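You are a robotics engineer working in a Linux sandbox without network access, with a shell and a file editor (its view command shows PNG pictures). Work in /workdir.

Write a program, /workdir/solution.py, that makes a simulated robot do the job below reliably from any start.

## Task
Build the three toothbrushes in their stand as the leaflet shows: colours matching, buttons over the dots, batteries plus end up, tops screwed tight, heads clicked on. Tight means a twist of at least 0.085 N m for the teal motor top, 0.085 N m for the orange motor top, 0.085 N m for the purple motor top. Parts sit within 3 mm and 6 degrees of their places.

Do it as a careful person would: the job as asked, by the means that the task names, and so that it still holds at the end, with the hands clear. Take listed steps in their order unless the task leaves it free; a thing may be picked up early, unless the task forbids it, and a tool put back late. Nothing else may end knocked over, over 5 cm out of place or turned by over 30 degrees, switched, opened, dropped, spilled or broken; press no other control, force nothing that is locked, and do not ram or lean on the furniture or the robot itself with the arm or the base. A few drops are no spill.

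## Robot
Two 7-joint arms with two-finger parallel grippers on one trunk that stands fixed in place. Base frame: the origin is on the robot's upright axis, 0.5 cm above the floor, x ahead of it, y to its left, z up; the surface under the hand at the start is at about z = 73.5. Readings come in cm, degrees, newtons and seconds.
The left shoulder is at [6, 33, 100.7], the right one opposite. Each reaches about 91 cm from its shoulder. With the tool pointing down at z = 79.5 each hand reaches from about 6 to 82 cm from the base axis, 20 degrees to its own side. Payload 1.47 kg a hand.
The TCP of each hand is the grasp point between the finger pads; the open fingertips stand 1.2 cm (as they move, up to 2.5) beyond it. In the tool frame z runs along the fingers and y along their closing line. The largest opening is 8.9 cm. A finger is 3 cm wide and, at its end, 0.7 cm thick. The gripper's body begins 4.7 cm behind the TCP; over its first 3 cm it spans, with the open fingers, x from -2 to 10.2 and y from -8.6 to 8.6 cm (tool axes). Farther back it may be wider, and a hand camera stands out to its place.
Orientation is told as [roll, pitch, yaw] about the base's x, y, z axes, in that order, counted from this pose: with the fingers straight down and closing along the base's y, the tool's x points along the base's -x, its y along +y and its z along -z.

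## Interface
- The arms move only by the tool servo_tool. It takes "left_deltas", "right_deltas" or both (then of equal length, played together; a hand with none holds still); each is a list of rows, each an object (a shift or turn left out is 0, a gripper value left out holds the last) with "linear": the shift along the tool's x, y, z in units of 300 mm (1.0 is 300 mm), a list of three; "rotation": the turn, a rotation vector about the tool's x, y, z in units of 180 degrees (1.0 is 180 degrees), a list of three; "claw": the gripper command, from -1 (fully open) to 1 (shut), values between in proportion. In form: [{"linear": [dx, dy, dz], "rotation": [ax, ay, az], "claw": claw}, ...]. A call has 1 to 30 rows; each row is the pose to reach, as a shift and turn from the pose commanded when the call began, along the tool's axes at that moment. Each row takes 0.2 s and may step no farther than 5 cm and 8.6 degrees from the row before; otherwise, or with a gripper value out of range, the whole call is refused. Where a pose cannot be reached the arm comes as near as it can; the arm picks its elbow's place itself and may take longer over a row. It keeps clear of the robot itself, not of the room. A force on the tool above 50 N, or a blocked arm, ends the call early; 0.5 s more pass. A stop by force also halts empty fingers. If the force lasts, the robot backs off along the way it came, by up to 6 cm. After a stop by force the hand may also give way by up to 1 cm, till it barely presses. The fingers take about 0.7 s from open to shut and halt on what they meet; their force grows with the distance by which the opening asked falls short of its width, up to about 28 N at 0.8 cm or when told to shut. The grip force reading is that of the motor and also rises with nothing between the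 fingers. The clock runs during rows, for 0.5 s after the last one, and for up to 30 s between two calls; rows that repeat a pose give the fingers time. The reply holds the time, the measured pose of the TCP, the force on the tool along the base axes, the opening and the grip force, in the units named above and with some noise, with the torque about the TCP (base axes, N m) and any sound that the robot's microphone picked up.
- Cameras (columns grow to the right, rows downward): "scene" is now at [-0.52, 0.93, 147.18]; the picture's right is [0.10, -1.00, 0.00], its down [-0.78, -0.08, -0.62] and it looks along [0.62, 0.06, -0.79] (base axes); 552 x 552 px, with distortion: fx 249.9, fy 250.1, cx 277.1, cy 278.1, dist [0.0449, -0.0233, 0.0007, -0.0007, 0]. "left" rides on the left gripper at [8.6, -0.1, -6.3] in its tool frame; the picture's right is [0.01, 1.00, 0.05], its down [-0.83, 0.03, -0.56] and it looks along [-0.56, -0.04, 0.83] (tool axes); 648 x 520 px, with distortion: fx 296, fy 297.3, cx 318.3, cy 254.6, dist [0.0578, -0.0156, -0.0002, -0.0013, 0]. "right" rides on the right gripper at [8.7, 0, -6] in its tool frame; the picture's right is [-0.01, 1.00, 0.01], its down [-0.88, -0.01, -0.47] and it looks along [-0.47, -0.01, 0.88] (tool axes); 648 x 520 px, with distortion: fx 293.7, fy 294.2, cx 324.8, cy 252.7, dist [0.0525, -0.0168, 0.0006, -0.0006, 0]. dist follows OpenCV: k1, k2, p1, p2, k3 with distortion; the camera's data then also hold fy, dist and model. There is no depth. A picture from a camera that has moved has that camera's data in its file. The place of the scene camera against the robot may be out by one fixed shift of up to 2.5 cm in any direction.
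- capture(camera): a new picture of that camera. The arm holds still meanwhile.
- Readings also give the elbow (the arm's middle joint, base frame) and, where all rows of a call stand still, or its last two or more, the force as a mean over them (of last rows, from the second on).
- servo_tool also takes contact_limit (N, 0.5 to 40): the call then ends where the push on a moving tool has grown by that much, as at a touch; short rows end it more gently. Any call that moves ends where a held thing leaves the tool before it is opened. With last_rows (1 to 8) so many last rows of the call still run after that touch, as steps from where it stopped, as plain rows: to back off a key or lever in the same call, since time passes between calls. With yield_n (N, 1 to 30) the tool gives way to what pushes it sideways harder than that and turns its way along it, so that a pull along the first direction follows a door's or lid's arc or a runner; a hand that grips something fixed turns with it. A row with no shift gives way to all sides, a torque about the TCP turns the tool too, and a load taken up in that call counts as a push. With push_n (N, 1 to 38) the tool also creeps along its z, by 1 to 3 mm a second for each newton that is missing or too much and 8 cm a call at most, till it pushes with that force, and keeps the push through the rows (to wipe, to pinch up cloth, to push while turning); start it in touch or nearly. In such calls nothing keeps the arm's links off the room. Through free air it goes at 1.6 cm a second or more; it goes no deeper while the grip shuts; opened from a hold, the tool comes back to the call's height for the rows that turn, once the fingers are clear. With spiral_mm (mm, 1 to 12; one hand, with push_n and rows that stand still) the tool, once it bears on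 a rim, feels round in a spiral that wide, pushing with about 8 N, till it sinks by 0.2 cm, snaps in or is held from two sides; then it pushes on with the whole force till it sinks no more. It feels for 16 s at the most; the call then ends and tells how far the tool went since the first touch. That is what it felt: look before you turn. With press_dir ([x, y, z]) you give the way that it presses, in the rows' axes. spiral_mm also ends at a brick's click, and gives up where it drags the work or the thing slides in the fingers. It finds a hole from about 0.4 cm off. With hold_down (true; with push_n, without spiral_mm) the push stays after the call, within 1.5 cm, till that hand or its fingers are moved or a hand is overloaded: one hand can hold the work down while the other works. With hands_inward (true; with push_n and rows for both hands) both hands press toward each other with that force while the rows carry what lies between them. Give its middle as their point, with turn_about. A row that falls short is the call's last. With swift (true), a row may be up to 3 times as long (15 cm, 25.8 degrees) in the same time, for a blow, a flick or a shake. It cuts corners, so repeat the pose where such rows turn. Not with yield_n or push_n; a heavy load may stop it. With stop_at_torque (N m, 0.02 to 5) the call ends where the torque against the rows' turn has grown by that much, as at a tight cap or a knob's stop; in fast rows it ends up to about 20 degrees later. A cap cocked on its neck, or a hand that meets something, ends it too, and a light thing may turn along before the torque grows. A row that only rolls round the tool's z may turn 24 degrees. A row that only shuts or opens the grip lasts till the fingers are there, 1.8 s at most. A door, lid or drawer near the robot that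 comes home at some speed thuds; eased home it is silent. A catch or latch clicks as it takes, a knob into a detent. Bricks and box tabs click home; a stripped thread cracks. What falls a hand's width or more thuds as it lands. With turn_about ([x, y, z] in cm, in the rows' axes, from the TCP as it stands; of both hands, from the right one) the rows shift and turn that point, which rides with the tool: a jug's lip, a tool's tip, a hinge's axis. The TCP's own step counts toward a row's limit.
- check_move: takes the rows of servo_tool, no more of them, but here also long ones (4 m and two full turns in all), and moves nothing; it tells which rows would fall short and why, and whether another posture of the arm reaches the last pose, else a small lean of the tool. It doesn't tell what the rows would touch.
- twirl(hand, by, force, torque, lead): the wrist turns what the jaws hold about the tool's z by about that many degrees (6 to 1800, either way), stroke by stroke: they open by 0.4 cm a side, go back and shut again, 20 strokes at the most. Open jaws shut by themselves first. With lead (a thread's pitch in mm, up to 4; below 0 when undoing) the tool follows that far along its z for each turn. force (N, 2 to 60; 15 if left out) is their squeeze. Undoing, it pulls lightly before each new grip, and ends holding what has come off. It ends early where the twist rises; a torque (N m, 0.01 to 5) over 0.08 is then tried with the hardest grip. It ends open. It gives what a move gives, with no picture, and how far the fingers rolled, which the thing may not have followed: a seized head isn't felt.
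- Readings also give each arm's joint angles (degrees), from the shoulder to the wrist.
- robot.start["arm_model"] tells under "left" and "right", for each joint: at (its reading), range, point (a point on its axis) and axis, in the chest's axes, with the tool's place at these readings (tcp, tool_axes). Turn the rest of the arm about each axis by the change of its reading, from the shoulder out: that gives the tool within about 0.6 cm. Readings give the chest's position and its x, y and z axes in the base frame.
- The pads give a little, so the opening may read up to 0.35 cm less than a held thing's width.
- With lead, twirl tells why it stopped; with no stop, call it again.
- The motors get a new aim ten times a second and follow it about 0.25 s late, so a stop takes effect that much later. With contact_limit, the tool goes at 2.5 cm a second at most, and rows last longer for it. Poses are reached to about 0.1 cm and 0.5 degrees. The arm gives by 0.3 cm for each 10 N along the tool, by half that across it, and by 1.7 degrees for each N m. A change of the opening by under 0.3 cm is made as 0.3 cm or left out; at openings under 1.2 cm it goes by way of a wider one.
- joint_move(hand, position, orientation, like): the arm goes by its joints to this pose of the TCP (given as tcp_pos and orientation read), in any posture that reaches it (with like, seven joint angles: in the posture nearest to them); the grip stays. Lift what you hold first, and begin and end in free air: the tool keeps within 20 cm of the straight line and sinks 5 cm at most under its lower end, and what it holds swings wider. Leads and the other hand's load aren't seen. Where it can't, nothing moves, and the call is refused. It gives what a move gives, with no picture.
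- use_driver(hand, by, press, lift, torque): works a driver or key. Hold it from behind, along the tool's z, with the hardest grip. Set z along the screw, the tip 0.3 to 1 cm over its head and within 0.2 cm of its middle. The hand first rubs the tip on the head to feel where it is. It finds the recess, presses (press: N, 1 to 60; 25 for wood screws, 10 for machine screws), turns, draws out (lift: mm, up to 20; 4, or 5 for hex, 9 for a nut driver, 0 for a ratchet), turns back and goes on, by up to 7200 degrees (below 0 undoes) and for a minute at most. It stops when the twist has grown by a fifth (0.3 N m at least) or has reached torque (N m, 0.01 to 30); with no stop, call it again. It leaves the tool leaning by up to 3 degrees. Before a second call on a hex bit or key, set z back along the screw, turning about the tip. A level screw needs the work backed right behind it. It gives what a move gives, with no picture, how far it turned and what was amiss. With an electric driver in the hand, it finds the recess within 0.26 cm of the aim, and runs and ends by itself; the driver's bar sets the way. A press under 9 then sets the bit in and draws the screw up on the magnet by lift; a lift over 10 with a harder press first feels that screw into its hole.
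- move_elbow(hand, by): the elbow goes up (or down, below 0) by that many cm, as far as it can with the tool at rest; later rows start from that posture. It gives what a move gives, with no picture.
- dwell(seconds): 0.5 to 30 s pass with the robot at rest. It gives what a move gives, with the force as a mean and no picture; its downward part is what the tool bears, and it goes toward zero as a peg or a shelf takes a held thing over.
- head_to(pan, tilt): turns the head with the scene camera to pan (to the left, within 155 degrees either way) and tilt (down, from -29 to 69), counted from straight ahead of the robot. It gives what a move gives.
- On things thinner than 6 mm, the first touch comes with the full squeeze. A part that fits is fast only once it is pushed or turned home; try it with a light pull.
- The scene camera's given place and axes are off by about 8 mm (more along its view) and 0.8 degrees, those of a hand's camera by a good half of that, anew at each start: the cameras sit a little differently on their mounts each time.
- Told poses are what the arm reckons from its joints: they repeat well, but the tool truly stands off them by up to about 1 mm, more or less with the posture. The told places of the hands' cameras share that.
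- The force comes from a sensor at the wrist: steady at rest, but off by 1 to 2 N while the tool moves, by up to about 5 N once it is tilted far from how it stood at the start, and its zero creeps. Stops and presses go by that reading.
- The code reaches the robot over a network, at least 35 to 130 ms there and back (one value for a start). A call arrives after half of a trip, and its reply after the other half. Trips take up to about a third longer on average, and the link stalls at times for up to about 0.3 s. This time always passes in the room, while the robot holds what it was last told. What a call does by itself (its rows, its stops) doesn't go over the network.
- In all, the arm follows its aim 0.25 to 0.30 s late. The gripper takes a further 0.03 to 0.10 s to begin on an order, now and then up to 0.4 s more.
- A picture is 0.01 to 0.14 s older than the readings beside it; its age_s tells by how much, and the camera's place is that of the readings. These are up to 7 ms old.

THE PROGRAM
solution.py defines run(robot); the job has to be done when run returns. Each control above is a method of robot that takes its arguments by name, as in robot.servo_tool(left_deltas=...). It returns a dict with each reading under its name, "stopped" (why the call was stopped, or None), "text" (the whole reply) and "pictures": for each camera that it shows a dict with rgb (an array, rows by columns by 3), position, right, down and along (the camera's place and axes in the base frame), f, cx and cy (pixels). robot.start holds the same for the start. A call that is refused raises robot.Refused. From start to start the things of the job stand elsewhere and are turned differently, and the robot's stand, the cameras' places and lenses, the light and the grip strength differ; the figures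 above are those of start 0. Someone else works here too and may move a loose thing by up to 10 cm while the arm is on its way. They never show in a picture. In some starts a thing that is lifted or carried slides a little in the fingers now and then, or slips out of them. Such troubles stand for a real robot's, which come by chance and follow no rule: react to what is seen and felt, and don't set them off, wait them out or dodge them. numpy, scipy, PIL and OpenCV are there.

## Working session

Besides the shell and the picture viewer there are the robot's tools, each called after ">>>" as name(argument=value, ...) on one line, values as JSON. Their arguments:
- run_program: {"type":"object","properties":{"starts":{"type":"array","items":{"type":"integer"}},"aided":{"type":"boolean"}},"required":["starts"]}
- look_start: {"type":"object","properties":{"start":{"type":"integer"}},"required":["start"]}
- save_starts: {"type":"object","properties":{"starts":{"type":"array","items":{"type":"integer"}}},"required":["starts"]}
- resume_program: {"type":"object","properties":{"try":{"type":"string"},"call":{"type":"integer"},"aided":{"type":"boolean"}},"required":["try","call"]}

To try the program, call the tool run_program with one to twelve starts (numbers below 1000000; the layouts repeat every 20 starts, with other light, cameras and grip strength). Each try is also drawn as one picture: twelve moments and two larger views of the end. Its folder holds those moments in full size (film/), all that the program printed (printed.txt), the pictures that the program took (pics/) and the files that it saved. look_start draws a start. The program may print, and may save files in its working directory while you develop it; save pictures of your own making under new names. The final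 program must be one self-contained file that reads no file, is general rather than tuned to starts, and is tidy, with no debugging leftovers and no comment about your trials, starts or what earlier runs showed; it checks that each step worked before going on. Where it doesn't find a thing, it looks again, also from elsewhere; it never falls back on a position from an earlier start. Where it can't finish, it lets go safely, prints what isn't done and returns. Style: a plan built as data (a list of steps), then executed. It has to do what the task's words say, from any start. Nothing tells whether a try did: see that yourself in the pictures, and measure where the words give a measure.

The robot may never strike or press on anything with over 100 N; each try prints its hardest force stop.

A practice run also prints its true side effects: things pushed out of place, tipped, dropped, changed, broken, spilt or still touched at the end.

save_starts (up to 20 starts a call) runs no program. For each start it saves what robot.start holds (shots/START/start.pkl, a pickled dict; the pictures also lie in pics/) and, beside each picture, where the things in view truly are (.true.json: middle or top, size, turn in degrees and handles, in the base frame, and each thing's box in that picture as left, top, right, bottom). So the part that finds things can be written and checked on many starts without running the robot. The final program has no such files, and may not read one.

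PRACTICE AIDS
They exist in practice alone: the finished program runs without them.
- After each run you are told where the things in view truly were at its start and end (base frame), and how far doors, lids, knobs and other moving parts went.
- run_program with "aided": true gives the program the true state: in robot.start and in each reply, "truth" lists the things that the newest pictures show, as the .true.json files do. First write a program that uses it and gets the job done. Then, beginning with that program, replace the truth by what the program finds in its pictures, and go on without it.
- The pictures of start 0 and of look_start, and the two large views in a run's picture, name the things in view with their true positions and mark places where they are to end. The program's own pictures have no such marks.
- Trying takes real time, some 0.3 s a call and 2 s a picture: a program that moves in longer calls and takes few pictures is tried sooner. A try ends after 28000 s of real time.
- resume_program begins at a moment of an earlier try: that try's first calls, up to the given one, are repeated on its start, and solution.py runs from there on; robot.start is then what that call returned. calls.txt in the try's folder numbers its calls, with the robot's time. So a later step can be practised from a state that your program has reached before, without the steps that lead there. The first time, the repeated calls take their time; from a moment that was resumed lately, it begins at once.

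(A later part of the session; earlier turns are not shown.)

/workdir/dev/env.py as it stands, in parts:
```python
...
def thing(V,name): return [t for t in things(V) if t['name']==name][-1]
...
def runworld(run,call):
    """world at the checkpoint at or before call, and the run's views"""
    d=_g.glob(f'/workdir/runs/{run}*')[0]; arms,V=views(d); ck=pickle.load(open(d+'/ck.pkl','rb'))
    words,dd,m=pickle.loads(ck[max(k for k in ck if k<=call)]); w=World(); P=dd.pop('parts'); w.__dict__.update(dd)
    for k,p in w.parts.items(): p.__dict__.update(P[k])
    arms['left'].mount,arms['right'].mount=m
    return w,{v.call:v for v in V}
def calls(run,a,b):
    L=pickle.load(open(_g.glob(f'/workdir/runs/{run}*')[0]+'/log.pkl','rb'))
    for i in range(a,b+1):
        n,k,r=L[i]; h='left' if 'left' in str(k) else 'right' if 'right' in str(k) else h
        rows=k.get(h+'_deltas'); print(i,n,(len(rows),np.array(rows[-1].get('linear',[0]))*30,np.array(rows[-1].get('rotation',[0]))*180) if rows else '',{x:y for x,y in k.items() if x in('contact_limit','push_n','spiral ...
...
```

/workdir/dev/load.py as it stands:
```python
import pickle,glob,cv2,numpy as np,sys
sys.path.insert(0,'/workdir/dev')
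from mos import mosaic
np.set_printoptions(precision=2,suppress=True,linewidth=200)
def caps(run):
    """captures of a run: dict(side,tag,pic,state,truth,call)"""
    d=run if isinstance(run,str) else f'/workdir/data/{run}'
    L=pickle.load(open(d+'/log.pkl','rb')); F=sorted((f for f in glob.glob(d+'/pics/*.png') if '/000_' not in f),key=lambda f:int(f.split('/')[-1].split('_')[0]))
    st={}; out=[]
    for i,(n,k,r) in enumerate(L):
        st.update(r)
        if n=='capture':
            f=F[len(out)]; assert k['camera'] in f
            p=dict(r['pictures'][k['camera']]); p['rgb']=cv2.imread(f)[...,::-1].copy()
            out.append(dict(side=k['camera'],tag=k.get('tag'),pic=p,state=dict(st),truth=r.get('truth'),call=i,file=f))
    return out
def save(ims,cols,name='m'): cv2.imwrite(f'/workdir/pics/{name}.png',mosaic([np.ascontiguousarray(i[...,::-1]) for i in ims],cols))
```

>>> run_program(starts=[120,121,122,123,124,125,126,127,128,129,130,131], aided=true)

```text
start 120: the program ran to its end; ended at 1440 s after 970 calls; force stops 0; side effects: none; picture: runs/026_start120/film.png
truly, at the start (base frame, cm): toothbrush stand middle [58.6, 8.7, 75.3], turned -82.0 degrees; teal toothbrush handle middle [43.6, 8.9, 77.1], turned 4.0 degrees; toothbrush battery middle [61.6, 34.8, 76.0], turned -151.0 degrees; orange toothbrush handle middle [69.0, 23.8, 77.1], turned -70.0 degrees; toothbrush battery middle [67.5, 42.7, 76.0], turned 0.0 degrees; purple toothbrush handle middle [37.8, 19.2, 77.1], turned 69.0 degrees; toothbrush battery middle [70.6, 6.7, 76.0], turned -31.0 degrees; teal motor top middle [75.4, -26.8, 74.6], turned 76.0 degrees; teal brush head middle [63.1, -15.0, 78.0], turned -80.0 degrees; orange motor top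 middle [70.0, 16.1, 74.7], turned 131.0 degrees; orange brush head middle [63.4, -10.0, 78.0], turned -90.0 degrees; purple motor top middle [55.6, -28.7, 74.7], turned -143.0 degrees; purple brush head middle [65.0, -21.4, 78.0], turned -99.0 degrees; battery block middle [54.0, 34.6, 74.4], turned -73.0 degrees; peg block middle [63.9, -15.8, 74.7], turned -85.0 degrees
truly, at the end (base frame, cm): toothbrush stand middle [58.6, 8.7, 75.3], turned -82.0 degrees; teal toothbrush handle middle [43.6, 8.9, 77.1], turned 4.0 degrees; toothbrush battery middle [61.6, 34.8, 76.0], turned -151.0 degrees; orange toothbrush handle middle [69.0, 23.8, 77.1], turned -70.0 degrees; toothbrush battery middle [46.2, 24.0, 76.0], turned -173.0 degrees; purple toothbrush handle middle [37.8, 19.2, 77.1], turned 68.0 degrees; toothbrush battery middle [70.6, 6.7, 76.0], turned -31.0 degrees; orange motor top middle [70.0, 16.1, 74.7], turned 131.0 degrees; orange brush head middle [48.3, -6.1, 76.9], turned 90.0 degrees; battery block middle [54.0, 34.6, 74.4], turned -73.0 degrees

start 121: the program ran to its end; ended at 1752 s after 1167 calls; force stops 0; side effects: none; picture: runs/026_start121/film.png
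truly, at the start (base frame, cm): toothbrush stand middle [56.6, 14.8, 76.3], turned 167.0 degrees; teal toothbrush handle middle [45.9, 35.9, 78.2], turned -178.0 degrees; toothbrush battery middle [54.4, 46.2, 77.0], turned 26.0 degrees; orange toothbrush handle middle [69.2, 27.3, 78.2], turned 119.0 degrees; toothbrush battery middle [37.7, 19.9, 77.0], turned 50.0 degrees; purple toothbrush handle middle [42.0, -4.6, 78.2], turned -76.0 degrees; toothbrush battery middle [40.4, 27.2, 77.0], turned 9.0 degrees; teal motor top middle [60.1, 5.2, 75.7], turned -105.0 degrees; teal brush head middle [48.3, -18.1, 79.1], turned -102.0 degrees; orange motor top middle [49.8, -4.5, 75.7], turned 166.0 degrees; orange brush head middle [46.5, -26.6, 79.1], turned -106.0 degrees; purple motor top middle [66.4, -33.3, 75.7], turned 47.0 degrees; purple brush head middle [45.2, -23.4, 79.1], turned -107.0 degrees; peg block middle [46.6, -21.7, 75.7], turned -110.0 degrees; battery block middle [55.5, 33.6, 75.4], turned -100.0 degrees
truly, at the end (base frame, cm): toothbrush stand middle [56.6, 14.8, 76.3], turned 167.0 degrees; teal toothbrush handle middle [45.9, 35.9, 78.2], turned -178.0 degrees; toothbrush battery middle [49.3, 18.7, 78.6], turned -1.0 degrees; orange toothbrush handle middle [69.2, 27.3, 78.2], turned 119.0 degrees; toothbrush battery middle [37.7, 19.9, 77.0], turned 50.0 degrees; purple toothbrush handle middle [40.0, -8.1, 78.2], turned 144.0 degrees; toothbrush battery middle [40.4, 27.2, 77.0], turned 9.0 degrees; teal motor top middle [60.1, 0.1, 75.7], turned 137.0 degrees; teal brush head middle [50.2, 3.7, 78.0], turned 45.0 degrees; orange motor top middle [49.7, -4.7, 75.7], turned -144.0 degrees; orange brush head middle [45.1, -5.5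, 75.1], turned -31.0 degrees; purple motor top middle [66.4, -33.3, 75.7], turned 47.0 degrees; purple brush head middle [38.2, 9.9, 78.0], turned 45.0 degrees; peg block middle [46.6, -21.7, 75.7], turned -110.0 degrees

start 122: the program ran to its end; ended at 2074 s after 1407 calls; force stops 0; side effects: none; picture: runs/026_start122/film.png
truly, at the start (base frame, cm): toothbrush stand middle [56.9, -9.4, 75.0], turned 178.0 degrees; teal toothbrush handle middle [33.1, -3.5, 76.8], turned -103.0 degrees; toothbrush battery middle [40.2, 6.6, 75.7], turned -43.0 degrees; orange toothbrush handle middle [41.3, -26.9, 76.8], turned -54.0 degrees; toothbrush battery middle [38.7, -5.8, 75.7], turned 120.0 degrees; purple toothbrush handle middle [58.8, 23.8, 76.8], turned -54.0 degrees; toothbrush battery middle [54.1, 21.3, 75.7], turned -39.0 degrees; teal motor top middle [58.4, -42.3, 74.3], turned 82.0 degrees; teal brush head middle [46.5, -42.6, 77.8], turned -114.0 degrees; orange motor top middle [51.1, -28.1, 74.3], turned 176.0 degrees; orange brush head middle [44.7, -45.4, 77.8], turned -101.0 degrees; purple motor top middle [47.9, -56.8, 74.3], turned 136.0 degrees; purple brush head middle [47.2, -35.5, 77.8], turned -91.0 degrees; peg block middle [47.4, -40.4, 74.5], turned -103.0 degrees; battery block middle [55.1, 6.5, 74.1], turned 135.0 degrees
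truly, at the end (base frame, cm): toothbrush stand middle [56.9, -9.4, 75.0], turned 178.0 degrees; teal toothbrush handle middle [33.1, -3.5, 76.8], turned -103.0 degrees; toothbrush battery middle [40.2, 6.6, 75.7], turned -43.0 degrees; orange toothbrush handle middle [41.0, -27.0, 76.8], turned -53.0 degrees; toothbrush battery middle [49.5, -7.0, 77.2], turned 115.0 degrees; purple toothbrush handle middle [56.0, -19.9, 74.4], turned -45.0 degrees; toothbrush battery middle [54.1, 21.3, 75.7], turned -39.0 degrees; teal motor top middle [46.1, -20.2, 74.3], turned 97.0 degrees; teal brush head middle [35.9, -17.9, 76.6], turned -138.0 degrees; orange motor top middle [50.5, -28.8, 74.3], turned -110.0 degrees; orange brush head middle [40.1, -11.8, 76.6], turned 140.0 degrees; purple motor top middle [47.9, -56.8, 74.3], turned 136.0 degrees; purple brush head middle [37.9, -0.2, 76.6], turned -4.0 degrees; battery block middle [55.1, 6.5, 74.1], turned 135.0 degrees; leaflet middle [81.2, -14.6, 86.4], turned -95.0 degrees; peg block middle [47.4, -40.4, 74.5], turned -103.0 degrees

start 123: the program ran to its end; ended at 1485 s after 1026 calls; force stops 0; side effects: none; picture: runs/026_start123/film.png
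truly, at the start (base frame, cm): toothbrush stand middle [53.3, -8.6, 75.1], turned -14.0 degrees; teal toothbrush handle middle [52.0, 13.5, 76.8], turned -5.0 degrees; toothbrush battery middle [77.3, 26.4, 75.7], turned 139.0 degrees; orange toothbrush handle middle [48.1, 34.2, 76.8], turned 156.0 degrees; toothbrush battery middle [45.7, 19.0, 75.7], turned -175.0 degrees; purple toothbrush handle middle [76.2, 22.0, 76.8], turned -155.0 degrees; toothbrush battery middle [71.4, 10.8, 75.7], turned 158.0 degrees; teal motor top middle [39.6, -35.0, 74.4], turned 174.0 degrees; teal brush head middle [60.9, -21.0, 77.7], turned -126.0 degrees; orange motor top middle [45.0, -28.3, 74.5], turned 148.0 degrees; orange brush head middle [59.6, -25.0, 77.7], turned -128.0 degrees; purple motor top middle [76.5, -11.7, 74.5], turned 142.0 degrees; purple brush head middle [55.7, -28.7, 77.7], turned -127.0 degrees; peg block middle [58.8, -27.0, 74.5], turned -123.0 degrees; battery block middle [65.7, 21.7, 74.2], turned -54.0 degrees
truly, at the end (base frame, cm): toothbrush stand middle [53.3, -8.6, 75.1], turned -14.0 degrees; teal toothbrush handle middle [46.5, -4.1, 78.4], turned -15.0 degrees; toothbrush battery middle [62.0, 2.0, 75.7], turned -78.0 degrees; orange toothbrush handle middle [48.1, 34.2, 76.8], turned 156.0 degrees; toothbrush battery middle [45.7, 19.0, 75.7], turned -175.0 degrees; purple toothbrush handle middle [76.2, 22.0, 76.8], turned -155.0 degrees; toothbrush battery middle [71.4, 10.8, 75.7], turned 158.0 degrees; teal motor top middle [39.6, -35.0, 74.4], turned 174.0 degrees; teal brush head middle [52.0, 3.8, 76.6], turned 1.0 degrees; orange motor top middle [45.0, -28.3, 74.5], turned 148.0 degrees; orange brush head middle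 [56.9, -17.8, 76.6], turned -122.0 degrees; purple motor top middle [41.9, -17.9, 74.4], turned 82.0 degrees; purple brush head middle [44.1, 8.1, 76.6], turned 135.0 degrees; peg block middle [58.8, -27.0, 74.5], turned -123.0 degrees; battery block middle [65.7, 21.7, 74.2], turned -54.0 degrees; leaflet middle [92.9, 5.2, 86.6], turned -92.0 degrees

start 124: the program ran to its end; ended at 2208 s after 1504 calls; force stops 0; side effects: none; picture: runs/026_start124/film.png
truly, at the start (base frame, cm): toothbrush stand middle [47.4, -4.5, 76.6], turned 101.0 degrees; teal toothbrush handle middle [63.2, -16.4, 78.6], turned 119.0 degrees; toothbrush battery middle [66.0, 0.4, 77.4], turned -125.0 degrees; orange toothbrush handle middle [50.9, 25.2, 78.6], turned -35.0 degrees; toothbrush battery middle [70.0, 23.7, 77.4], turned 94.0 degrees; purple toothbrush handle middle [61.6, 7.5, 78.6], turned 41.0 degrees; toothbrush battery middle [59.8, 36.3, 77.4], turned 87.0 degrees; teal motor top middle [42.2, -37.4, 75.9], turned 172.0 degrees; teal brush head middle [51.2, -24.5, 79.6], turned -87.0 degrees; orange motor top middle [44.6, -26.3, 75.9], turned 171.0 degrees; orange brush head middle [57.7, -34.5, 79.6], turned -36.0 degrees; purple motor top middle [71.9, -16.5, 75.9], turned -97.0 degrees; purple brush head middle [52.7, -29.8, 79.6], turned -69.0 degrees; peg block middle [54.8, -29.7, 76.0], turned -74.0 degrees; battery block middle [62.6, 22.9, 75.6], turned -65.0 degrees
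truly, at the end (base frame, cm): toothbrush stand middle [47.4, -4.5, 76.6], turned 101.0 degrees; teal toothbrush handle middle [63.2, -16.4, 78.6], turned 119.0 degrees; toothbrush battery middle [66.0, 0.4, 77.4], turned -125.0 degrees; orange toothbrush handle middle [50.9, 25.2, 78.6], turned -35.0 degrees; toothbrush battery middle [70.0, 23.7, 77.4], turned 94.0 degrees; purple toothbrush handle middle [60.0, 10.1, 76.0], turned 2.0 degrees; toothbrush battery middle [55.6, 9.4, 75.4], turned -83.0 degrees; teal motor top middle [42.2, -36.0, 75.9], turned 127.0 degrees; teal brush head middle [58.2, -0.3, 78.4], turned 3.0 degrees; orange motor top middle [42.1, -26.1, 75.9], turned 9.0 degrees; orange brush head middle [45.8, 15.7, 78.4], turned -43.0 degrees; purple motor top middle [71.9, -16.5, 75.9], turned -97.0 degrees; purple brush head middle [41.9, -18.2, 78.4], turned -45.0 degrees; battery block middle [62.6, 22.9, 75.6], turned -65.0 degrees; peg block middle [54.8, -29.7, 76.0], turned -74.0 degrees; leaflet middle [88.0, 6.2, 88.0], turned -78.0 degrees

start 125: the program ran to its end; ended at 1913 s after 1297 calls; force stops 0; side effects: none; picture: runs/026_start125/film.png
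truly, at the start (base frame, cm): toothbrush stand middle [34.1, -11.9, 74.9], turned -52.0 degrees; teal toothbrush handle middle [43.6, 26.6, 76.8], turned -9.0 degrees; toothbrush battery middle [31.6, 31.8, 75.6], turned -45.0 degrees; orange toothbrush handle middle [32.5, 19.0, 76.8], turned -7.0 degrees; toothbrush battery middle [25.6, 11.5, 75.6], turned 179.0 degrees; purple toothbrush handle middle [36.3, 24.2, 76.8], turned -38.0 degrees; toothbrush battery middle [37.5, 16.1, 75.6], turned 80.0 degrees; teal motor top middle [32.7, -31.0, 74.2], turned -135.0 degrees; teal brush head middle [51.2, -28.1, 77.7], turned -113.0 degrees; orange motor top middle [53.9, -4.1, 74.2], turned -127.0 degrees; orange brush head middle [53.1, -25.5, 77.7], turned -108.0 degrees; purple motor top middle [53.1, -15.7, 74.2], turned -110.0 degrees; purple brush head middle [51.3, -31.6, 77.7], turned -131.0 degrees; peg block middle [51.4, -28.2, 74.2], turned -113.0 degrees; battery block middle [54.1, 16.4, 73.9], turned -81.0 degrees; leaflet middle [72.5, 1.5, 86.3], turned -90.0 degrees
truly, at the end (base frame, cm): toothbrush stand middle [34.1, -11.9, 74.9], turned -52.0 degrees; teal toothbrush handle middle [43.6, 26.6, 76.8], turned -9.0 degrees; toothbrush battery middle [31.6, 31.8, 75.6], turned -45.0 degrees; orange toothbrush handle middle [32.5, 19.0, 76.8], turned -7.0 degrees; toothbrush battery middle [24.8, 11.3, 73.7], turned 135.0 degrees; purple toothbrush handle middle [25.8, 7.8, 76.8], turned 0.0 degrees; toothbrush battery middle [37.5, 16.1, 75.6], turned 80.0 degrees; teal motor top middle [42.2, -2.1, 74.2], turned 82.0 degrees; teal brush head middle [38.2, 6.3, 76.6], turned 138.0 degrees; orange motor top middle [53.9, -4.1, 74.2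], turned -127.0 degrees; orange brush head middle [53.0, -25.6, 77.7], turned -111.0 degrees; purple motor top middle [53.1, -15.7, 74.2], turned -110.0 degrees; purple brush head middle [48.9, -28.8, 77.7], turned -122.0 degrees; battery block middle [54.1, 16.4, 73.9], turned -81.0 degrees; peg block middle [51.3, -28.2, 74.2], turned -113.0 degrees

start 126: the program ran to its end; ended at 1624 s after 1125 calls; force stops 0; side effects: none; picture: runs/026_start126/film.png
truly, at the start (base frame, cm): toothbrush stand middle [36.5, 1.4, 75.8], turned 104.0 degrees; teal toothbrush handle middle [52.0, 37.6, 77.7], turned -158.0 degrees; toothbrush battery middle [48.6, 4.7, 76.5], turned 96.0 degrees; orange toothbrush handle middle [50.8, -2.3, 77.7], turned -151.0 degrees; toothbrush battery middle [39.9, 27.9, 76.5], turned 18.0 degrees; purple toothbrush handle middle [54.1, -5.7, 77.7], turned 137.0 degrees; toothbrush battery middle [45.9, -5.1, 76.5], turned -157.0 degrees; teal motor top middle [49.5, -18.8, 75.2], turned -132.0 degrees; teal brush head middle [60.1, -22.6, 78.7], turned -88.0 degrees; orange motor top middle [48.6, 12.0, 75.2], turned 15.0 degrees; orange brush head middle [60.0, -12.5, 78.7], turned -93.0 degrees; purple motor top middle [55.2, -36.1, 75.2], turned 47.0 degrees; purple brush head middle [61.6, -15.2, 78.7], turned -88.0 degrees; peg block middle [61.7, -18.1, 75.3], turned -89.0 degrees; battery block middle [51.3, 23.6, 74.9], turned -85.0 degrees; leaflet middle [80.8, -11.5, 87.3], turned -77.0 degrees
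truly, at the end (base frame, cm): toothbrush stand middle [36.5, 1.4, 75.8], turned 104.0 degrees; teal toothbrush handle middle [43.1, -0.3, 75.2], turned -148.0 degrees; toothbrush battery middle [51.7, 5.7, 74.7], turned 14.0 degrees; orange toothbrush handle middle [52.1, -2.1, 77.7], turned 0.0 degrees; toothbrush battery middle [39.9, 27.9, 76.5], turned 18.0 degrees; purple toothbrush handle middle [58.0, 4.0, 77.7], turned -3.0 degrees; toothbrush battery middle [50.0, -10.0, 76.5], turned -114.0 degrees; teal motor top middle [49.5, -18.8, 75.2], turned -132.0 degrees; teal brush head middle [59.9, -22.7, 78.7], turned -88.0 degrees; orange motor top middle [48.8, 14.1, 75.2], turned 91.0 degrees; orange brush head middle [39.7, -16.1, 77.4], turned -47.0 degrees; purple motor top middle [44.0, -24.0, 76.7], turned 76.0 degrees; purple brush head middle [35.9, 19.9, 77.4], turned -49.0 degrees; battery block middle [51.3, 23.6, 74.9], turned -85.0 degrees; peg block middle [61.7, -18.1, 75.3], turned -89.0 degrees; leaflet middle [80.8, -11.5, 87.3], turned -77.0 degrees

start 127: the program ran to its end; ended at 2091 s after 1375 calls; force stops 0; side effects: none; picture: runs/026_start127/film.png
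truly, at the start (base frame, cm): toothbrush stand middle [57.9, 1.8, 76.1], turned 69.0 degrees; teal toothbrush handle middle [41.9, 18.4, 77.9], turned -100.0 degrees; toothbrush battery middle [52.8, 23.2, 76.8], turned 96.0 degrees; orange toothbrush handle middle [46.4, 3.5, 77.9], turned 137.0 degrees; toothbrush battery middle [41.2, 28.1, 76.8], turned 128.0 degrees; purple toothbrush handle middle [67.6, 1.6, 77.9], turned 8.0 degrees; toothbrush battery middle [70.3, 29.5, 76.8], turned -13.0 degrees; teal motor top middle [58.7, -32.5, 75.5], turned -149.0 degrees; teal brush head middle [76.8, -11.9, 78.8], turned -117.0 degrees; orange motor top middle [59.5, -16.0, 75.5], turned -163.0 degrees; orange brush head middle [72.9, -22.1, 78.8], turned -107.0 degrees; purple motor top middle [51.1, -26.2, 75.5], turned -44.0 degrees; purple brush head middle [75.5, -14.8, 78.8], turned -119.0 degrees; peg block middle [74.4, -16.2, 75.5], turned -111.0 degrees; battery block middle [53.8, 29.8, 75.2], turned -34.0 degrees
truly, at the end (base frame, cm): toothbrush stand middle [57.9, 1.8, 76.1], turned 69.0 degrees; teal toothbrush handle middle [41.9, 18.4, 77.9], turned -100.0 degrees; toothbrush battery middle [48.0, 12.0, 76.8], turned -169.0 degrees; orange toothbrush handle middle [46.4, 3.5, 77.9], turned 137.0 degrees; toothbrush battery middle [41.2, 28.1, 76.8], turned 128.0 degrees; purple toothbrush handle middle [46.0, -4.0, 77.9], turned 135.0 degrees; toothbrush battery middle [73.7, 27.7, 75.0], turned -154.0 degrees; teal motor top middle [60.2, -17.4, 75.5], turned -92.0 degrees; teal brush head middle [46.2, -11.9, 77.7], turned 133.0 degrees; orange brush head middle [51.9, -16.1, 77.7], turned -50.0 degrees; purple motor top middle [51.1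, -26.2, 75.5], turned -44.0 degrees; peg block middle [74.4, -16.2, 75.5], turned -111.0 degrees; battery block middle [53.8, 29.8, 75.2], turned -34.0 degrees

start 128: the program ran to its end; ended at 1236 s after 801 calls; force stops 1, the hardest at 50 N; side effects: none; picture: runs/026_start128/film.png
truly, at the start (base frame, cm): toothbrush stand middle [61.0, -3.1, 74.9], turned -61.0 degrees; teal toothbrush handle middle [44.8, 9.5, 76.7], turned 51.0 degrees; toothbrush battery middle [35.3, 17.1, 75.6], turned 47.0 degrees; orange toothbrush handle middle [49.2, 11.2, 76.7], turned 28.0 degrees; toothbrush battery middle [63.4, 10.6, 75.6], turned -39.0 degrees; purple toothbrush handle middle [38.3, -6.0, 76.7], turned -60.0 degrees; toothbrush battery middle [46.8, -6.3, 75.6], turned 91.0 degrees; teal motor top middle [53.4, -16.7, 74.3], turned -76.0 degrees; teal brush head middle [53.6, -23.0, 77.7], turned -79.0 degrees; orange motor top middle [72.8, -43.2, 74.3], turned 84.0 degrees; orange brush head middle [59.5, -31.4, 77.7], turned -71.0 degrees; purple motor top middle [42.6, -38.1, 74.3], turned -71.0 degrees; purple brush head middle [58.5, -27.4, 77.7], turned -54.0 degrees; peg block middle [57.5, -28.8, 74.4], turned -70.0 degrees; battery block middle [64.9, 23.9, 75.5], turned -76.0 degrees
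truly, at the end (base frame, cm): toothbrush stand middle [61.0, -3.1, 74.9], turned -61.0 degrees; teal toothbrush handle middle [44.8, 9.5, 76.7], turned 51.0 degrees; toothbrush battery middle [35.3, 17.1, 75.6], turned 47.0 degrees; orange toothbrush handle middle [49.2, 11.2, 76.7], turned 28.0 degrees; toothbrush battery middle [63.4, 10.6, 75.6], turned -39.0 degrees; purple toothbrush handle middle [44.0, 20.0, 76.7], turned 180.0 degrees; toothbrush battery middle [42.0, -14.0, 75.6], turned -92.0 degrees; teal motor top middle [36.1, 6.0, 75.8], turned 34.0 degrees; teal brush head middle [53.8, -22.2, 77.7], turned -74.0 degrees; orange motor top middle [72.8, -43.2, 74.3], turned 84.0 degrees; orange brush head middle [40.3, -23.8, 76.5], turned 145.0 degrees; purple motor top middle [42.6, -38.1, 74.3], turned -71.0 degrees; purple brush head middle [58.7, -26.7, 77.7], turned -46.0 degrees; battery block middle [64.9, 23.9, 75.5], turned -76.0 degrees; peg block middle [57.5, -28.8, 74.4], turned -70.0 degrees

start 129: the program ran to its end; ended at 963 s after 677 calls; force stops 0; side effects: none; picture: runs/026_start129/film.png
truly, at the start (base frame, cm): toothbrush stand middle [62.0, 0.1, 75.4], turned -92.0 degrees; teal toothbrush handle middle [81.4, -0.1, 77.3], turned -2.0 degrees; toothbrush battery middle [76.0, 9.4, 76.1], turned 100.0 degrees; orange toothbrush handle middle [38.6, 28.2, 77.3], turned 73.0 degrees; toothbrush battery middle [44.3, -4.8, 76.1], turned -159.0 degrees; purple toothbrush handle middle [75.4, -4.9, 77.3], turned -39.0 degrees; toothbrush battery middle [49.1, 1.5, 76.1], turned -97.0 degrees; teal motor top middle [61.3, -41.2, 74.7], turned -60.0 degrees; teal brush head middle [70.8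, -17.4, 78.2], turned -65.0 degrees; orange motor top middle [51.0, -8.0, 74.8], turned 17.0 degrees; orange brush head middle [70.8, -20.8, 78.2], turned -62.0 degrees; purple motor top middle [55.3, -18.2, 74.8], turned -9.0 degrees; purple brush head middle [74.3, -22.3, 78.2], turned -81.0 degrees; peg block middle [72.6, -19.4, 74.8], turned -76.0 degrees; battery block middle [62.0, 26.4, 74.5], turned -84.0 degrees
truly, at the end (base frame, cm): toothbrush stand middle [62.0, 0.1, 75.4], turned -92.0 degrees; teal toothbrush handle middle [39.9, 18.1, 77.3], turned -51.0 degrees; toothbrush battery middle [76.0, 9.4, 76.1], turned 100.0 degrees; orange toothbrush handle middle [38.6, 28.2, 77.3], turned 73.0 degrees; toothbrush battery middle [44.0, -3.9, 76.1], turned 34.0 degrees; toothbrush battery middle [49.1, 1.5, 76.1], turned -97.0 degrees; teal brush head middle [43.9, 10.2, 77.1], turned -137.0 degrees; orange motor top middle [51.0, -8.0, 74.8], turned 17.0 degrees; purple motor top middle [50.0, -19.9, 76.4], turned 92.0 degrees; battery block middle [62.0, 26.4, 74.5], turned -84.0 degrees

start 130: the program ran to its end; ended at 1904 s after 1263 calls; force stops 0; side effects: none; picture: runs/026_start130/film.png
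truly, at the start (base frame, cm): toothbrush stand middle [45.6, -10.2, 75.9], turned 72.0 degrees; teal toothbrush handle middle [66.9, 41.2, 77.7], turned -179.0 degrees; toothbrush battery middle [47.1, 29.9, 76.6], turned 7.0 degrees; orange toothbrush handle middle [58.3, 30.7, 77.7], turned -132.0 degrees; toothbrush battery middle [70.6, 6.2, 76.6], turned -152.0 degrees; purple toothbrush handle middle [62.0, 5.2, 77.7], turned -145.0 degrees; toothbrush battery middle [68.2, 10.8, 76.6], turned -18.0 degrees; teal motor top middle [58.1, -10.8, 75.3], turned 70.0 degrees; teal brush head middle [56.0, -34.2, 78.7], turned -126.0 degrees; orange motor top middle [32.6, -18.4, 75.3], turned 91.0 degrees; orange brush head middle [57.0, -28.7, 78.7], turned -127.0 degrees; purple motor top middle [60.2, -5.3, 75.3], turned -8.0 degrees; purple brush head middle [60.6, -24.1, 78.7], turned -117.0 degrees; battery block middle [65.0, 21.5, 75.0], turned -139.0 degrees; peg block middle [56.9, -29.9, 75.4], turned -115.0 degrees
truly, at the end (base frame, cm): toothbrush stand middle [45.6, -10.2, 75.9], turned 72.0 degrees; teal toothbrush handle middle [66.9, 41.2, 77.7], turned -179.0 degrees; toothbrush battery middle [47.4, -0.4, 78.1], turned -39.0 degrees; orange toothbrush handle middle [58.3, 30.7, 77.7], turned -132.0 degrees; toothbrush battery middle [70.6, 6.2, 76.6], turned -152.0 degrees; purple toothbrush handle middle [46.5, -6.5, 76.9], turned 51.0 degrees; toothbrush battery middle [68.2, 10.8, 76.6], turned -18.0 degrees; teal motor top middle [50.1, 10.0, 76.8], turned 97.0 degrees; teal brush head middle [55.5, -33.4, 78.7], turned -111.0 degrees; orange motor top middle [32.6, -18.4, 75.3], turned 91.0 degrees; orange brush head middle [54.9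, -31.0, 75.9], turned -25.0 degrees; purple motor top middle [38.1, 2.0, 76.8], turned -139.0 degrees; purple brush head middle [40.1, 10.1, 77.5], turned -180.0 degrees; peg block middle [56.9, -29.9, 75.4], turned -115.0 degrees; battery block middle [65.0, 21.5, 75.0], turned -139.0 degrees; leaflet middle [88.1, 5.1, 87.4], turned -86.0 degrees

start 131: the program ran to its end; ended at 1974 s after 1308 calls; force stops 0; side effects: none; picture: runs/026_start131/film.png
truly, at the start (base frame, cm): toothbrush stand middle [61.6, -7.0, 76.1], turned -18.0 degrees; teal toothbrush handle middle [86.4, 5.5, 78.0], turned 66.0 degrees; toothbrush battery middle [69.0, 27.3, 76.9], turned -72.0 degrees; orange toothbrush handle middle [64.4, 31.8, 78.0], turned -24.0 degrees; toothbrush battery middle [64.6, 3.2, 76.9], turned 129.0 degrees; purple toothbrush handle middle [57.4, 21.8, 78.0], turned 67.0 degrees; toothbrush battery middle [70.5, 15.6, 76.9], turned -35.0 degrees; teal motor top middle [82.3, -35.9, 75.5], turned -101.0 degrees; teal brush head middle [62.2, -27.5, 79.0], turned -125.0 degrees; orange motor top middle [51.1, -31.9, 75.5], turned 157.0 degrees; orange brush head middle [64.7, -21.5, 79.0], turned -123.0 degrees; purple motor top middle [74.6, -20.4, 75.5], turned -159.0 degrees; purple brush head middle [59.1, -30.3, 79.0], turned -118.0 degrees; peg block middle [62.7, -25.0, 75.6], turned -127.0 degrees
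truly, at the end (base frame, cm): toothbrush stand middle [61.6, -7.0, 76.1], turned -18.0 degrees; teal toothbrush handle middle [86.4, 5.5, 78.0], turned 66.0 degrees; toothbrush battery middle [59.9, 8.0, 75.0], turned -90.0 degrees; orange toothbrush handle middle [64.4, 31.8, 78.0], turned -24.0 degrees; toothbrush battery middle [64.6, 3.2, 76.9], turned 129.0 degrees; purple toothbrush handle middle [57.4, 21.8, 78.0], turned 66.0 degrees; toothbrush battery middle [70.5, 15.6, 76.9], turned -35.0 degrees; teal motor top middle [50.0, -15.8, 75.5], turned -172.0 degrees; teal brush head middle [53.8, 9.9, 77.8], turned -47.0 degrees; orange motor top middle [51.1, -31.9, 75.5], turned 157.0 degrees; orange brush head middle [53.8, -23.8, 77.8], turned -83.0 degrees; purple motor top middle [74.6, -20.4, 75.5], turned -159.0 degrees; purple brush head middle [59.0, -30.3, 79.0], turned -118.0 degrees; battery block middle [82.2, 19.4, 75.3], turned -76.0 degrees; peg block middle [62.7, -25.0, 75.6], turned -127.0 degrees
```

```bash
cd /workdir && cat sm; for s in 120 121 122 123 124 125 126 127 128 129 130 131; do echo "--- $s"; grep -E "== drop|SETBACK|RECOVERED|GIVEN|CRASH" runs/026_start$s/dbg.txt | grep -v fumbled | sed -E "s/brush's //; s/ cpu [0-9]+//; s/^\[([0-9]+) [0-9]+s\]/\1/; s/SETBACK //; s/(teal|orange|purple) //; s/the //g; s/RECOVERED.*/OK/; s/[0-9]+ == drop /\n#/" | tr '\n' ';' | sed 's/;;#/\n#/g' | cut -c1-260; echo; done
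```

```text
#!/bin/bash
# summary of runs
for d in /workdir/runs/$1*; do echo "=== ${d##*/}"; grep -E "${2:-SETBACK|SLID|SPIRAL|NUDGE|STOP|HEARD|CRASH|REFUSED|fingertips}" $d/dbg.txt | grep -v -E "torque grew|it sank" | sed "s/ brush's//" | cut -c1-${3:-200}; done
--- 120
;#head;161 OK
#head;268 OK
#head;345 OK
#top;531 not standing;648 not standing;765 not standing;765 GIVEN UP top
#battery;884 OK
#handle;969 OK;

--- 121
;#head;185 OK
#head;309 joint_move was refused: it found no way there; nothing moved;338 OK
#head;505 OK
#top;688 not standing;805 not standing;922 not standing;922 GIVEN UP top
#battery;1010 OK
#handle;1159 OK;

--- 122
;#head;190 OK
#head;297 OK
#head;431 OK
#top;610 not standing;727 not standing;844 not standing;844 GIVEN UP top
#battery;933 OK
#handle;1137 not standing;1266 not standing;1395 not standing;1395 GIVEN UP handle;

--- 123
;#head;193 OK
#head;273 OK
#head;406 OK
#top;591 not standing;708 not standing;825 not standing;825 GIVEN UP top
#battery;941 OK
#handle;1026 OK;

--- 124
;#head;187 OK
#head;323 OK
#head;457 OK
#top;642 not standing;759 not standing;876 not standing;876 GIVEN UP top
#battery;1068 not standing;1185 not standing;1302 not standing;1302 GIVEN UP battery
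#handle;1438 fingers met something at handle;1465 fingers met something at handle;1492 fingers met something at handle;1492 GIVEN UP handle;

--- 125
;#head;220 OK
#head;296 OK
#head;374 OK
#top;557 not standing;674 not standing;791 not standing;791 GIVEN UP top
#battery;1036 not standing;1207 not standing;1236 not found;1236 GIVEN UP battery
#handle;1297 OK;

--- 126
;#head;158 OK
#head;293 OK
#head;463 OK
#top;571 OK
#battery;656 fingers missed battery;682 fingers met something at battery;810 not standing;810 GIVEN UP battery
#handle;1043 not standing;1082 arm stopped (left hand): held thing left tool; commanded pose is now measured one;1110 fingers met something at handle;1110 GIVEN UP handle;

--- 127
;#head;217 OK
#head;364 OK
#head;443 OK
#top;623 not standing;740 not standing;857 not standing;857 GIVEN UP top
#battery;956 fingers missed battery;1100 not standing;1244 not standing;1244 GIVEN UP battery
#handle;1374 OK;

--- 128
;#head;160 OK
#head;243 fingers missed head;290 OK
#head;368 OK
#top;534 OK
#battery;623 fingers missed battery;677 OK
#handle;800 OK;

--- 129
;#head;190 OK
#head;266 OK
#head;342 OK
#top;447 OK
#battery;554 OK
#handle;677 OK;

--- 130
;#head;158 OK
#head;234 OK
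#head;370 OK
#top;539 OK
#battery;609 not found;660 not found;711 not found;711 GIVEN UP battery
#handle;943 not standing;1097 not standing;1250 not standing;1250 GIVEN UP handle;

--- 131
;#head;191 OK
#head;298 OK
#head;374 OK
#top;556 not standing;673 not standing;790 not standing;790 GIVEN UP top
#battery;979 not standing;1096 not standing;1213 not standing;1213 GIVEN UP battery
#handle;1306 OK;
```

```bash
cd /workdir && ./dg 026_start122 933 1140 170 | grep -v "hold \|there\|gripped\|stand " ; echo; ./dg 026_start131 790 900 170 | grep -v "hold \|there\|gripped\|stand "; grep STOP runs/026_start128/dbg.txt | cut -c1-200
```

```text
[933 1350s] confirm purple battery 2 0.74 0.65  moved [0.02 0.01 0.  ] [ 0.   -0.    1.96] ERR[0.1  0.05 0.04] tilt 1.7/0
[933 1350s] RECOVERED purple battery
[933 1350s] == drop purple handle cpu 138
[944 1370s] confirm purple handle 3 0.81 0.72  moved [-0.02  0.08 -0.01] [  0.     0.   -21.91] ERR[ 0.05 -0.05  0.09] yaw 36.7 tilt 0.0/0
[944 1370s] front purple handle True ERR[ 0.04 -0.06  0.08] yaw 0.3 tilt 0.0/0
[944 1370s] route purple handle [(0.5, 'left', 0, True, array([49.54, -9.56]))]
[950 1380s] gap purple handle 2.48 2.42 28.00 [1.2, 0.1, -0.3]
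[959 1392s] FUMBLE purple handle [ 0. -0. -0.]
[959 1392s] SETBACK fumbled
[1009 1447s] search purple handle 0 12 0.56 ERR[0.98 0.48 0.08] yaw 90.3 tilt 90.0/90
[1019 1463s] confirm purple handle 3 0.50 0.50  moved [-0.06 -0.06  0.02] [-0.   0.  -0.2] ERR[0.92 0.43 0.1 ] yaw 90.1 tilt 90.0/90
[1019 1463s] search purple handle 0 3 0.55 ERR[-0.58 -0.36  0.02] yaw 94.5 tilt 90.0/90
[1019 1463s] search purple handle 0.70 3 0.65 ERR[ 0.03 -0.11  0.14] yaw 91.1 tilt 91.5/90
[1028 1478s] confirm purple handle 3 0.78 0.69  moved [ 0.03 -0.03 -0.  ] [-0.  -0.   0.2] ERR[ 0.06 -0.13  0.13] yaw 91.3 tilt 91.5/90
[1028 1478s] route purple handle [(12.4, 'right', 15, False, array([ 58.59, -17.41]))]
[1035 1493s] gap purple handle 7.36 7.32 28.00 [0.1, 0.4, -0.3]
[1045 1511s] lowered purple handle [0.04 0.1  0.05] [0.1, 0.1, 0.0] ERR[-0.06 -0.    0.09] yaw -14.1 tilt 89.9/89
[1058 1531s] confirm purple handle 3 0.89 0.78  moved [ 0.09 -0.    0.02] [ 0.    0.   -0.02] ERR[-0.01 -0.1   0.06] yaw -89.0 tilt 90.0/90
[1058 1531s] route purple handle [(8.8, 'right', 85, False, array([ 58.59, -17.41]))]
[1065 1544s] gap purple handle 2.44 2.42 27.90 [0.4, 0.6, 0.0]
[1075 1558s] lowered purple handle [ 0.09  0.   -0.04] [0.4, 0.5, -0.6] ERR[0.09 0.01 0.01] yaw -179.9 tilt 90.0/90
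[1088 1579s] confirm purple handle 3 0.86 0.76  moved [ 0.05 -0.03  0.02] [0.   0.   0.21] ERR[ 0.06 -0.04  0.07] yaw -89.8 tilt 90.0/90
[1088 1579s] route purple handle [(8.8, 'right', 85, False, array([ 58.59, -17.41]))]
[1095 1593s] gap purple handle 2.44 2.42 27.30 [0.2, 0.5, -0.1]
[1105 1607s] lowered purple handle [ 0.07  0.04 -0.02] [-0.3, 0.8, 0.0] ERR[ 0.07 -0.06  0.02] yaw 44.3 tilt 90.0/90
[1118 1628s] confirm purple handle 3 0.86 0.75  moved [ 0.02  0.04 -0.  ] [0.   0.   0.42] ERR[ 0.03 -0.08  0.04] yaw -89.6 tilt 90.0/90
[1118 1628s] route purple handle [(8.8, 'right', 85, False, array([ 58.59, -17.41]))]
[1125 1641s] gap purple handle 2.44 2.42 28.10 [0.4, 0.5, -0.3]
[1135 1655s] lowered purple handle [ 0.06  0.   -0.08] [-0.3, 0.8, 0.0] ERR[ 0.06  0.   -0.04] yaw -90.2 tilt 89.9/90
[1137 1658s] SETBACK not standing

[790 1204s] SETBACK not standing
[790 1204s] GIVEN UP teal top
[801 1219s] == drop purple battery cpu 121
[809 1234s] confirm purple battery 2 0.89 0.80  moved [-0.03 -0.01  0.03] [ 0.    0.   -2.57] ERR[ 0.04  0.02 -0.04] tilt 0.0/0
[809 1234s] route purple battery [(0.9, 'left', 15, True, array([68.68, -9.18]))]
[815 1245s] gap purple battery 1.35 1.38 27.80 [0.6, 0.6, -0.2]
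[821 1251s] FUMBLE purple battery [-0. -0. -0.]
[821 1251s] SETBACK fumbled
[871 1305s] search purple battery 0 12 0.61 ERR[ 0.18  0.13 -0.05] tilt 90.0/90
[879 1320s] confirm purple battery 2 0.89 0.79  moved [-0.07 -0.06  0.01] [ 0.    0.   -0.28] ERR[ 0.12  0.07 -0.04] tilt 90.0/90
[879 1320s] route purple battery [(11.1, 'left', 110, False, array([ 54.25, -15.75]))]
[886 1335s] gap purple battery 1.35 1.38 27.80 [0.8, 0.2, 0.1]
[896 1352s] lowered purple battery [ 0.1 -0.1 -0. ] [0.4, 0.5, 0.1] ERR[ 0.1   0.01 -0.05] tilt 90.0/90
[243 367s] STOP servo_tool stopped in row 1 (right hand): the force on the tool passed its limit at 50 N (the readings are from after the stop); the commanded pose is now the measured one
```

```bash
cd /workdir && f(){ echo "--- $1"; ./dg 026_start$1 $2 $3 175 | grep -v "hold \|stand "; }; f 128 160 250; f 124 1375 1470; f 126 600 690; f 126 1043 1112; f 127 900 960; f 128 590 630
```

```text
--- 128
[160 243s] confirm teal head 2 0.96 0.86  moved [ 0.03 -0.06  0.03] [ 0.    0.   -0.34] ERR[ 0.   -0.1  -0.01] yaw 0.6 tilt 0.0/0
[160 243s] front teal head True ERR[ 0.   -0.11 -0.  ] yaw 0.5 tilt 0.0/0
[160 243s] RECOVERED teal head
[160 243s] == drop orange head cpu 35
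[166 256s] confirm orange head 2 0.95 0.84  moved [-0.01 -0.04  0.05] [0.   0.   0.52] ERR[-0.05 -0.12  0.  ] yaw -0.0 tilt 0.0/0
[166 256s] front orange head True ERR[-0.05 -0.12  0.  ] yaw 0.2 tilt 0.0/0
[166 256s] route orange head [(0.8, 'right', 0, True, array([61.38, -3.  ]))]
[170 262s] there orange head False 0.95 ERR[-0.05 -0.12  0.  ] yaw 0.2 tilt 0.0/0
[172 267s] gap orange head 1.37 1.16 28.00 [0.9, 0.2, -0.5]
[174 268s] gripped ERR[ 0.07 -0.13 -0.03] yaw 0.2 tilt 0.1/0
[178 273s] FUMBLE orange head [ 0.  0. -0.]
[178 273s] SETBACK fumbled
[229 339s] search orange head 0 12 0.62 ERR[-0.03 -0.   -0.35] yaw 71.7 tilt 91.0/102
[236 355s] confirm orange head 2 0.46 0.69 ASKEW moved [-0.24 -0.03  1.07] [  7.02 -11.33   3.34] ERR[-0.09 -0.14 -0.03] yaw 72.6 tilt 104.3/102
[236 355s] route orange head [(3.6, 'right', 75, False, array([ 40., -24.]))]
[241 362s] there orange head False 0.71 ERR[-0.09 -0.14 -0.03] yaw 72.6 tilt 104.3/102
[243 367s] STOP servo_tool stopped in row 1 (right hand): the force on the tool passed its limit at 50 N (the readings are from after the stop); the commanded pose is now the 
[243 367s] gap orange head 0.00 1.16 22.10 [1.8, -3.0, 6.7]
[243 367s] SETBACK the fingers missed the orange head
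--- 124
[1390 2035s] search purple handle 0 12 0.86 ERR[ 0.02 -0.07  0.01] yaw 89.2 tilt 90.0/91
[1400 2053s] confirm purple handle 3 0.81 0.71  moved [-0.11 -0.03 -0.03] [-0.   -0.   -1.18] ERR[-0.01 -0.08 -0.01] yaw 88.0 tilt 90.0/91
[1400 2053s] route purple handle [(10.0, 'left', 110, False, array([60.  ,  6.06]))]
[1407 2067s] there purple handle False 0.92 ERR[-0.01 -0.08 -0.01] yaw 88.0 tilt 90.0/91
[1409 2071s] gap purple handle 2.65 2.61 27.70 [-0.8, 0.4, -0.5]
[1411 2072s] gripped ERR[-0.02 -0.08 -0.04] yaw -48.7 tilt 90.1/91
[1419 2085s] lowered purple handle [ 0.01 -0.05  0.76] [0.0, 0.3, -1.3] ERR[-0.09 -0.05 -0.02] yaw 132.1 tilt 89.9/90
[1432 2103s] confirm purple handle 3 0.85 0.73  moved [-0.02  0.05 -0.02] [0.   0.   0.81] ERR[-0.07 -0.05 -0.  ] yaw 88.8 tilt 90.0/91
[1432 2103s] route purple handle [(8.3, 'left', 75, False, array([52.06, 12.  ]))]
[1437 2112s] there purple handle False 0.92 ERR[-0.07 -0.05 -0.  ] yaw 88.8 tilt 90.0/91
[1438 2116s] SETBACK the fingers met something at the purple handle
[1459 2144s] confirm purple handle 3 0.82 0.67  moved [ 0.04 -0.01 -0.02] [0.   0.   0.32] ERR[-0.05 -0.06 -0.02] yaw 89.1 tilt 90.0/91
[1459 2144s] route purple handle [(8.9, 'left', -75, False, array([59.21,  5.21]))]
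[1464 2152s] there purple handle False 0.89 ERR[-0.05 -0.06 -0.02] yaw 89.1 tilt 90.0/91
[1465 2155s] SETBACK the fingers met something at the purple handle
--- 126
[642 900s] search orange battery 0 12 0.61 ERR[0.21 0.22 0.02] tilt 90.0/90
[649 911s] confirm orange battery 2 0.80 0.73  moved [-0.48 -0.28  0.  ] [ 0.    0.   -9.18] ERR[0.07 0.15 0.02] tilt 90.0/90
[649 911s] route orange battery [(12.3, 'right', 125, False, array([43.75, 14.25]))]
[654 919s] there orange battery False 0.89 ERR[0.07 0.15 0.02] tilt 90.0/90
[656 923s] gap orange battery 0.00 1.38 21.90 [-0.3, -1.2, 6.6]
[656 923s] SETBACK the fingers missed the orange battery
[674 948s] confirm orange battery 2 0.22 0.78 ASKEW moved [ 2.03  1.26 -0.01] [-0.13  0.47  3.27] ERR[0.08 0.14 0.02] tilt 89.9/90
[674 948s] route orange battery [(12.1, 'left', 0, False, array([46.  ,  1.53]))]
[681 962s] there orange battery False 0.84 ERR[0.08 0.14 0.02] tilt 89.9/90
[682 965s] SETBACK the fingers met something at the orange battery
--- 126
[1043 1507s] SETBACK not standing
[1063 1534s] confirm teal handle 3 0.65 0.53  moved [-0.02  0.   -0.03] [-0.   -0.    0.36] ERR[ 0.45 -0.69 -0.12] yaw 85.4 tilt 90.0/91
[1072 1549s] confirm orange handle 3 0.93 0.83  moved [ 0.04 -0.01  0.  ] [0.  0.  0.3] ERR[ 0.04 -0.01 -0.01] yaw -0.7 tilt 0.0/0
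[1072 1549s] front orange handle True ERR[ 0.04 -0.01 -0.01] yaw -1.0 tilt 0.0/0
[1072 1549s] route orange handle [(2.1, 'left', 0, False, array([52., -2.]))]
[1076 1558s] there orange handle False 0.89 ERR[ 0.04 -0.01 -0.01] yaw -1.0 tilt 0.0/0
[1078 1562s] gap orange handle 2.41 2.42 28.10 [0.2, -0.8, 0.5]
[1080 1563s] gripped ERR[-0.   -0.02 -0.05] yaw -0.9 tilt 0.2/0
[1082 1566s] STOP joint_move stopped (left hand): the held thing left the tool; the commanded pose is now the measured one
[1082 1566s] SETBACK the arm stopped (left hand): the held thing left the tool; the commanded pose is now the measured one
[1102 1592s] confirm teal handle 3 0.64 0.55  moved [ 0.04  0.01 -0.01] [ 0.    0.   -0.78] ERR[ 0.44 -0.7  -0.13] yaw 84.7 tilt 90.0/91
[1102 1592s] route teal handle [(11.0, 'right', -65, False, array([54.59, -4.59]))]
[1109 1605s] there teal handle False 0.70 ERR[ 0.44 -0.7  -0.13] yaw 84.7 tilt 90.0/91
[1110 1609s] SETBACK the fingers met something at the teal handle
[1110 1609s] GIVEN UP teal handle
--- 127
[941 1403s] search purple battery 0 12 0.76 ERR[-0.01 -0.04 -0.03] tilt 90.0/90
[949 1419s] confirm purple battery 2 0.67 0.58  moved [0.15 0.08 0.  ] [ 0.    0.   -0.84] ERR[ 0.11  0.03 -0.03] tilt 90.0/90
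[949 1419s] route purple battery [(10.3, 'left', 85, False, array([52.27, 17.73]))]
[954 1427s] there purple battery False 0.81 ERR[ 0.11  0.03 -0.03] tilt 90.0/90
[956 1431s] gap purple battery 0.00 1.37 22.60 [0.0, 0.1, 5.0]
[956 1431s] SETBACK the fingers missed the purple battery
--- 128
[607 930s] search purple battery 0 12 0.81 ERR[-0.04 -0.01  0.04] tilt 90.0/90
[614 944s] confirm purple battery 2 0.73 0.62  moved [ 0.04 -0.09  0.  ] [ 0.    0.   -0.65] ERR[-0.   -0.07  0.04] tilt 90.0/90
[614 944s] route purple battery [(8.5, 'left', 98, False, array([46.3, -8.3]))]
[621 958s] there purple battery False 0.90 ERR[-0.   -0.07  0.04] tilt 90.0/90
[623 964s] gap purple battery 0.00 1.35 23.10 [-0.4, 0.0, -0.1]
[623 964s] SETBACK the fingers missed the purple battery
```

```bash
cd /workdir && ./py - <<'E'
from env import *
np.set_printoptions(precision=2,suppress=True,linewidth=200)
ims=[]
for r,c in(('026_start128',241),('026_start128',621),('026_start127',954),('026_start126',654),('026_start124',1437),('026_start126',1109)):
    w,V=runworld(r,c); print(r,'table',round(w.table,2),thing(V.values(),'toothbrush stand')['foot_top_z']); calls(r,c+1,c+2); ims.append(cv2.resize(V[c].rgb[100:460,140:500],(400,400)))
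save(ims,3)
E
```

```text
026_start128 table 73.17 [73.1, 76.6]
242 servo_tool (13, array([3.18, 0.07, 5.67]), array([0., 0., 0.])) {'contact_limit': 6} [[53.49, -34.98, 76.99], [-0.9, -29.3, 36.5], [-0.4, -0.5, 0.8]] 365.9  
243 servo_tool (1, array([0]), array([0])) {} [[53.75, -35.27, 77.46], [-1.5, -29.5, 36.6], [1.8, -3.0, 6.7]] 366.9 stopped in row 1 (right hand): the force on the tool passed its limit at 50 N (the readings are from after the stop); the commanded pose is now the measured one 
026_start128 table 73.17 [73.1, 76.6]
622 servo_tool (13, array([-0.9 , -0.  ,  6.44]), array([0., 0., 0.])) {'contact_limit': 6} [[44.72, -6.33, 76.13], [0.2, 7.9, 4.5], [-0.4, -0.1, -0.2]] 961.4  
623 servo_tool (1, array([0]), array([0])) {} [[44.69, -6.44, 76.14], [0.2, 7.9, 4.5], [-0.4, 0.0, -0.1]] 963.6  
026_start127 table 74.29 [74.3, 77.8]
955 servo_tool (14, array([0.55, 1.68, 6.25]), array([0., 0., 0.])) {'contact_limit': 6} [[70.92, 26.79, 77.64], [-15.1, -5.0, 117.0], [-0.1, -0.1, 0.0]] 1430.2  
956 servo_tool (1, array([0]), array([0])) {} [[71.08, 26.74, 78.05], [-15.5, -4.7, 117.0], [0.0, 0.1, 5.0]] 1431.4  
026_start126 table 74.03 [74.0, 77.6]
655 servo_tool (13, array([-3.6 , -1.68,  5.14]), array([0., 0., 0.])) {'contact_limit': 6} [[46.32, 7.28, 77.59], [18.1, 33.8, -51.6], [0.0, -0.4, 0.3]] 922.4  
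656 servo_tool (1, array([0]), array([0])) {} [[46.41, 7.33, 78.06], [18.6, 33.8, -51.3], [-0.3, -1.2, 6.6]] 923.4  
026_start124 table 74.72 [74.7, 78.5]
1438 servo_tool (13, array([1.68, 0.  , 6.28]), array([0., 0., 0.])) {'contact_limit': 6} [[59.98, 10.79, 78.33], [-0.1, -15.0, -89.1], [-0.3, 0.6, 1.7]] 2115.8 stopped in row 13 (left hand): the force on the tool changed by as much as was asked; the commanded pose now lies on the row's line, as far along as the tool got 
1439 servo_tool (1, array([0]), array([0])) {} [[59.87, 10.79, 78.36], [0.0, -15.0, -89.1], [-0.5, 0.3, 0.8]] 2116.6  
026_start126 table 74.03 [74.0, 77.6]
1110 servo_tool (13, array([-2.65,  1.68,  5.69]), array([0., 0., 0.])) {'contact_limit': 6} [[44.9, -1.51, 78.36], [-15.2, 24.0, -69.9], [0.1, -0.2, 0.9]] 1608.6 stopped in row 13 (right hand): the force on the tool changed by as much as was asked; the commanded pose now lies on the row's line, as far along as the tool got 
1111 servo_tool (1, array([0]), array([0])) {} [[33.99, 49.03, 101.73], [0.1, 0.1, -150.5], [0.3, -0.8, 0.7]] 1610.2  
```

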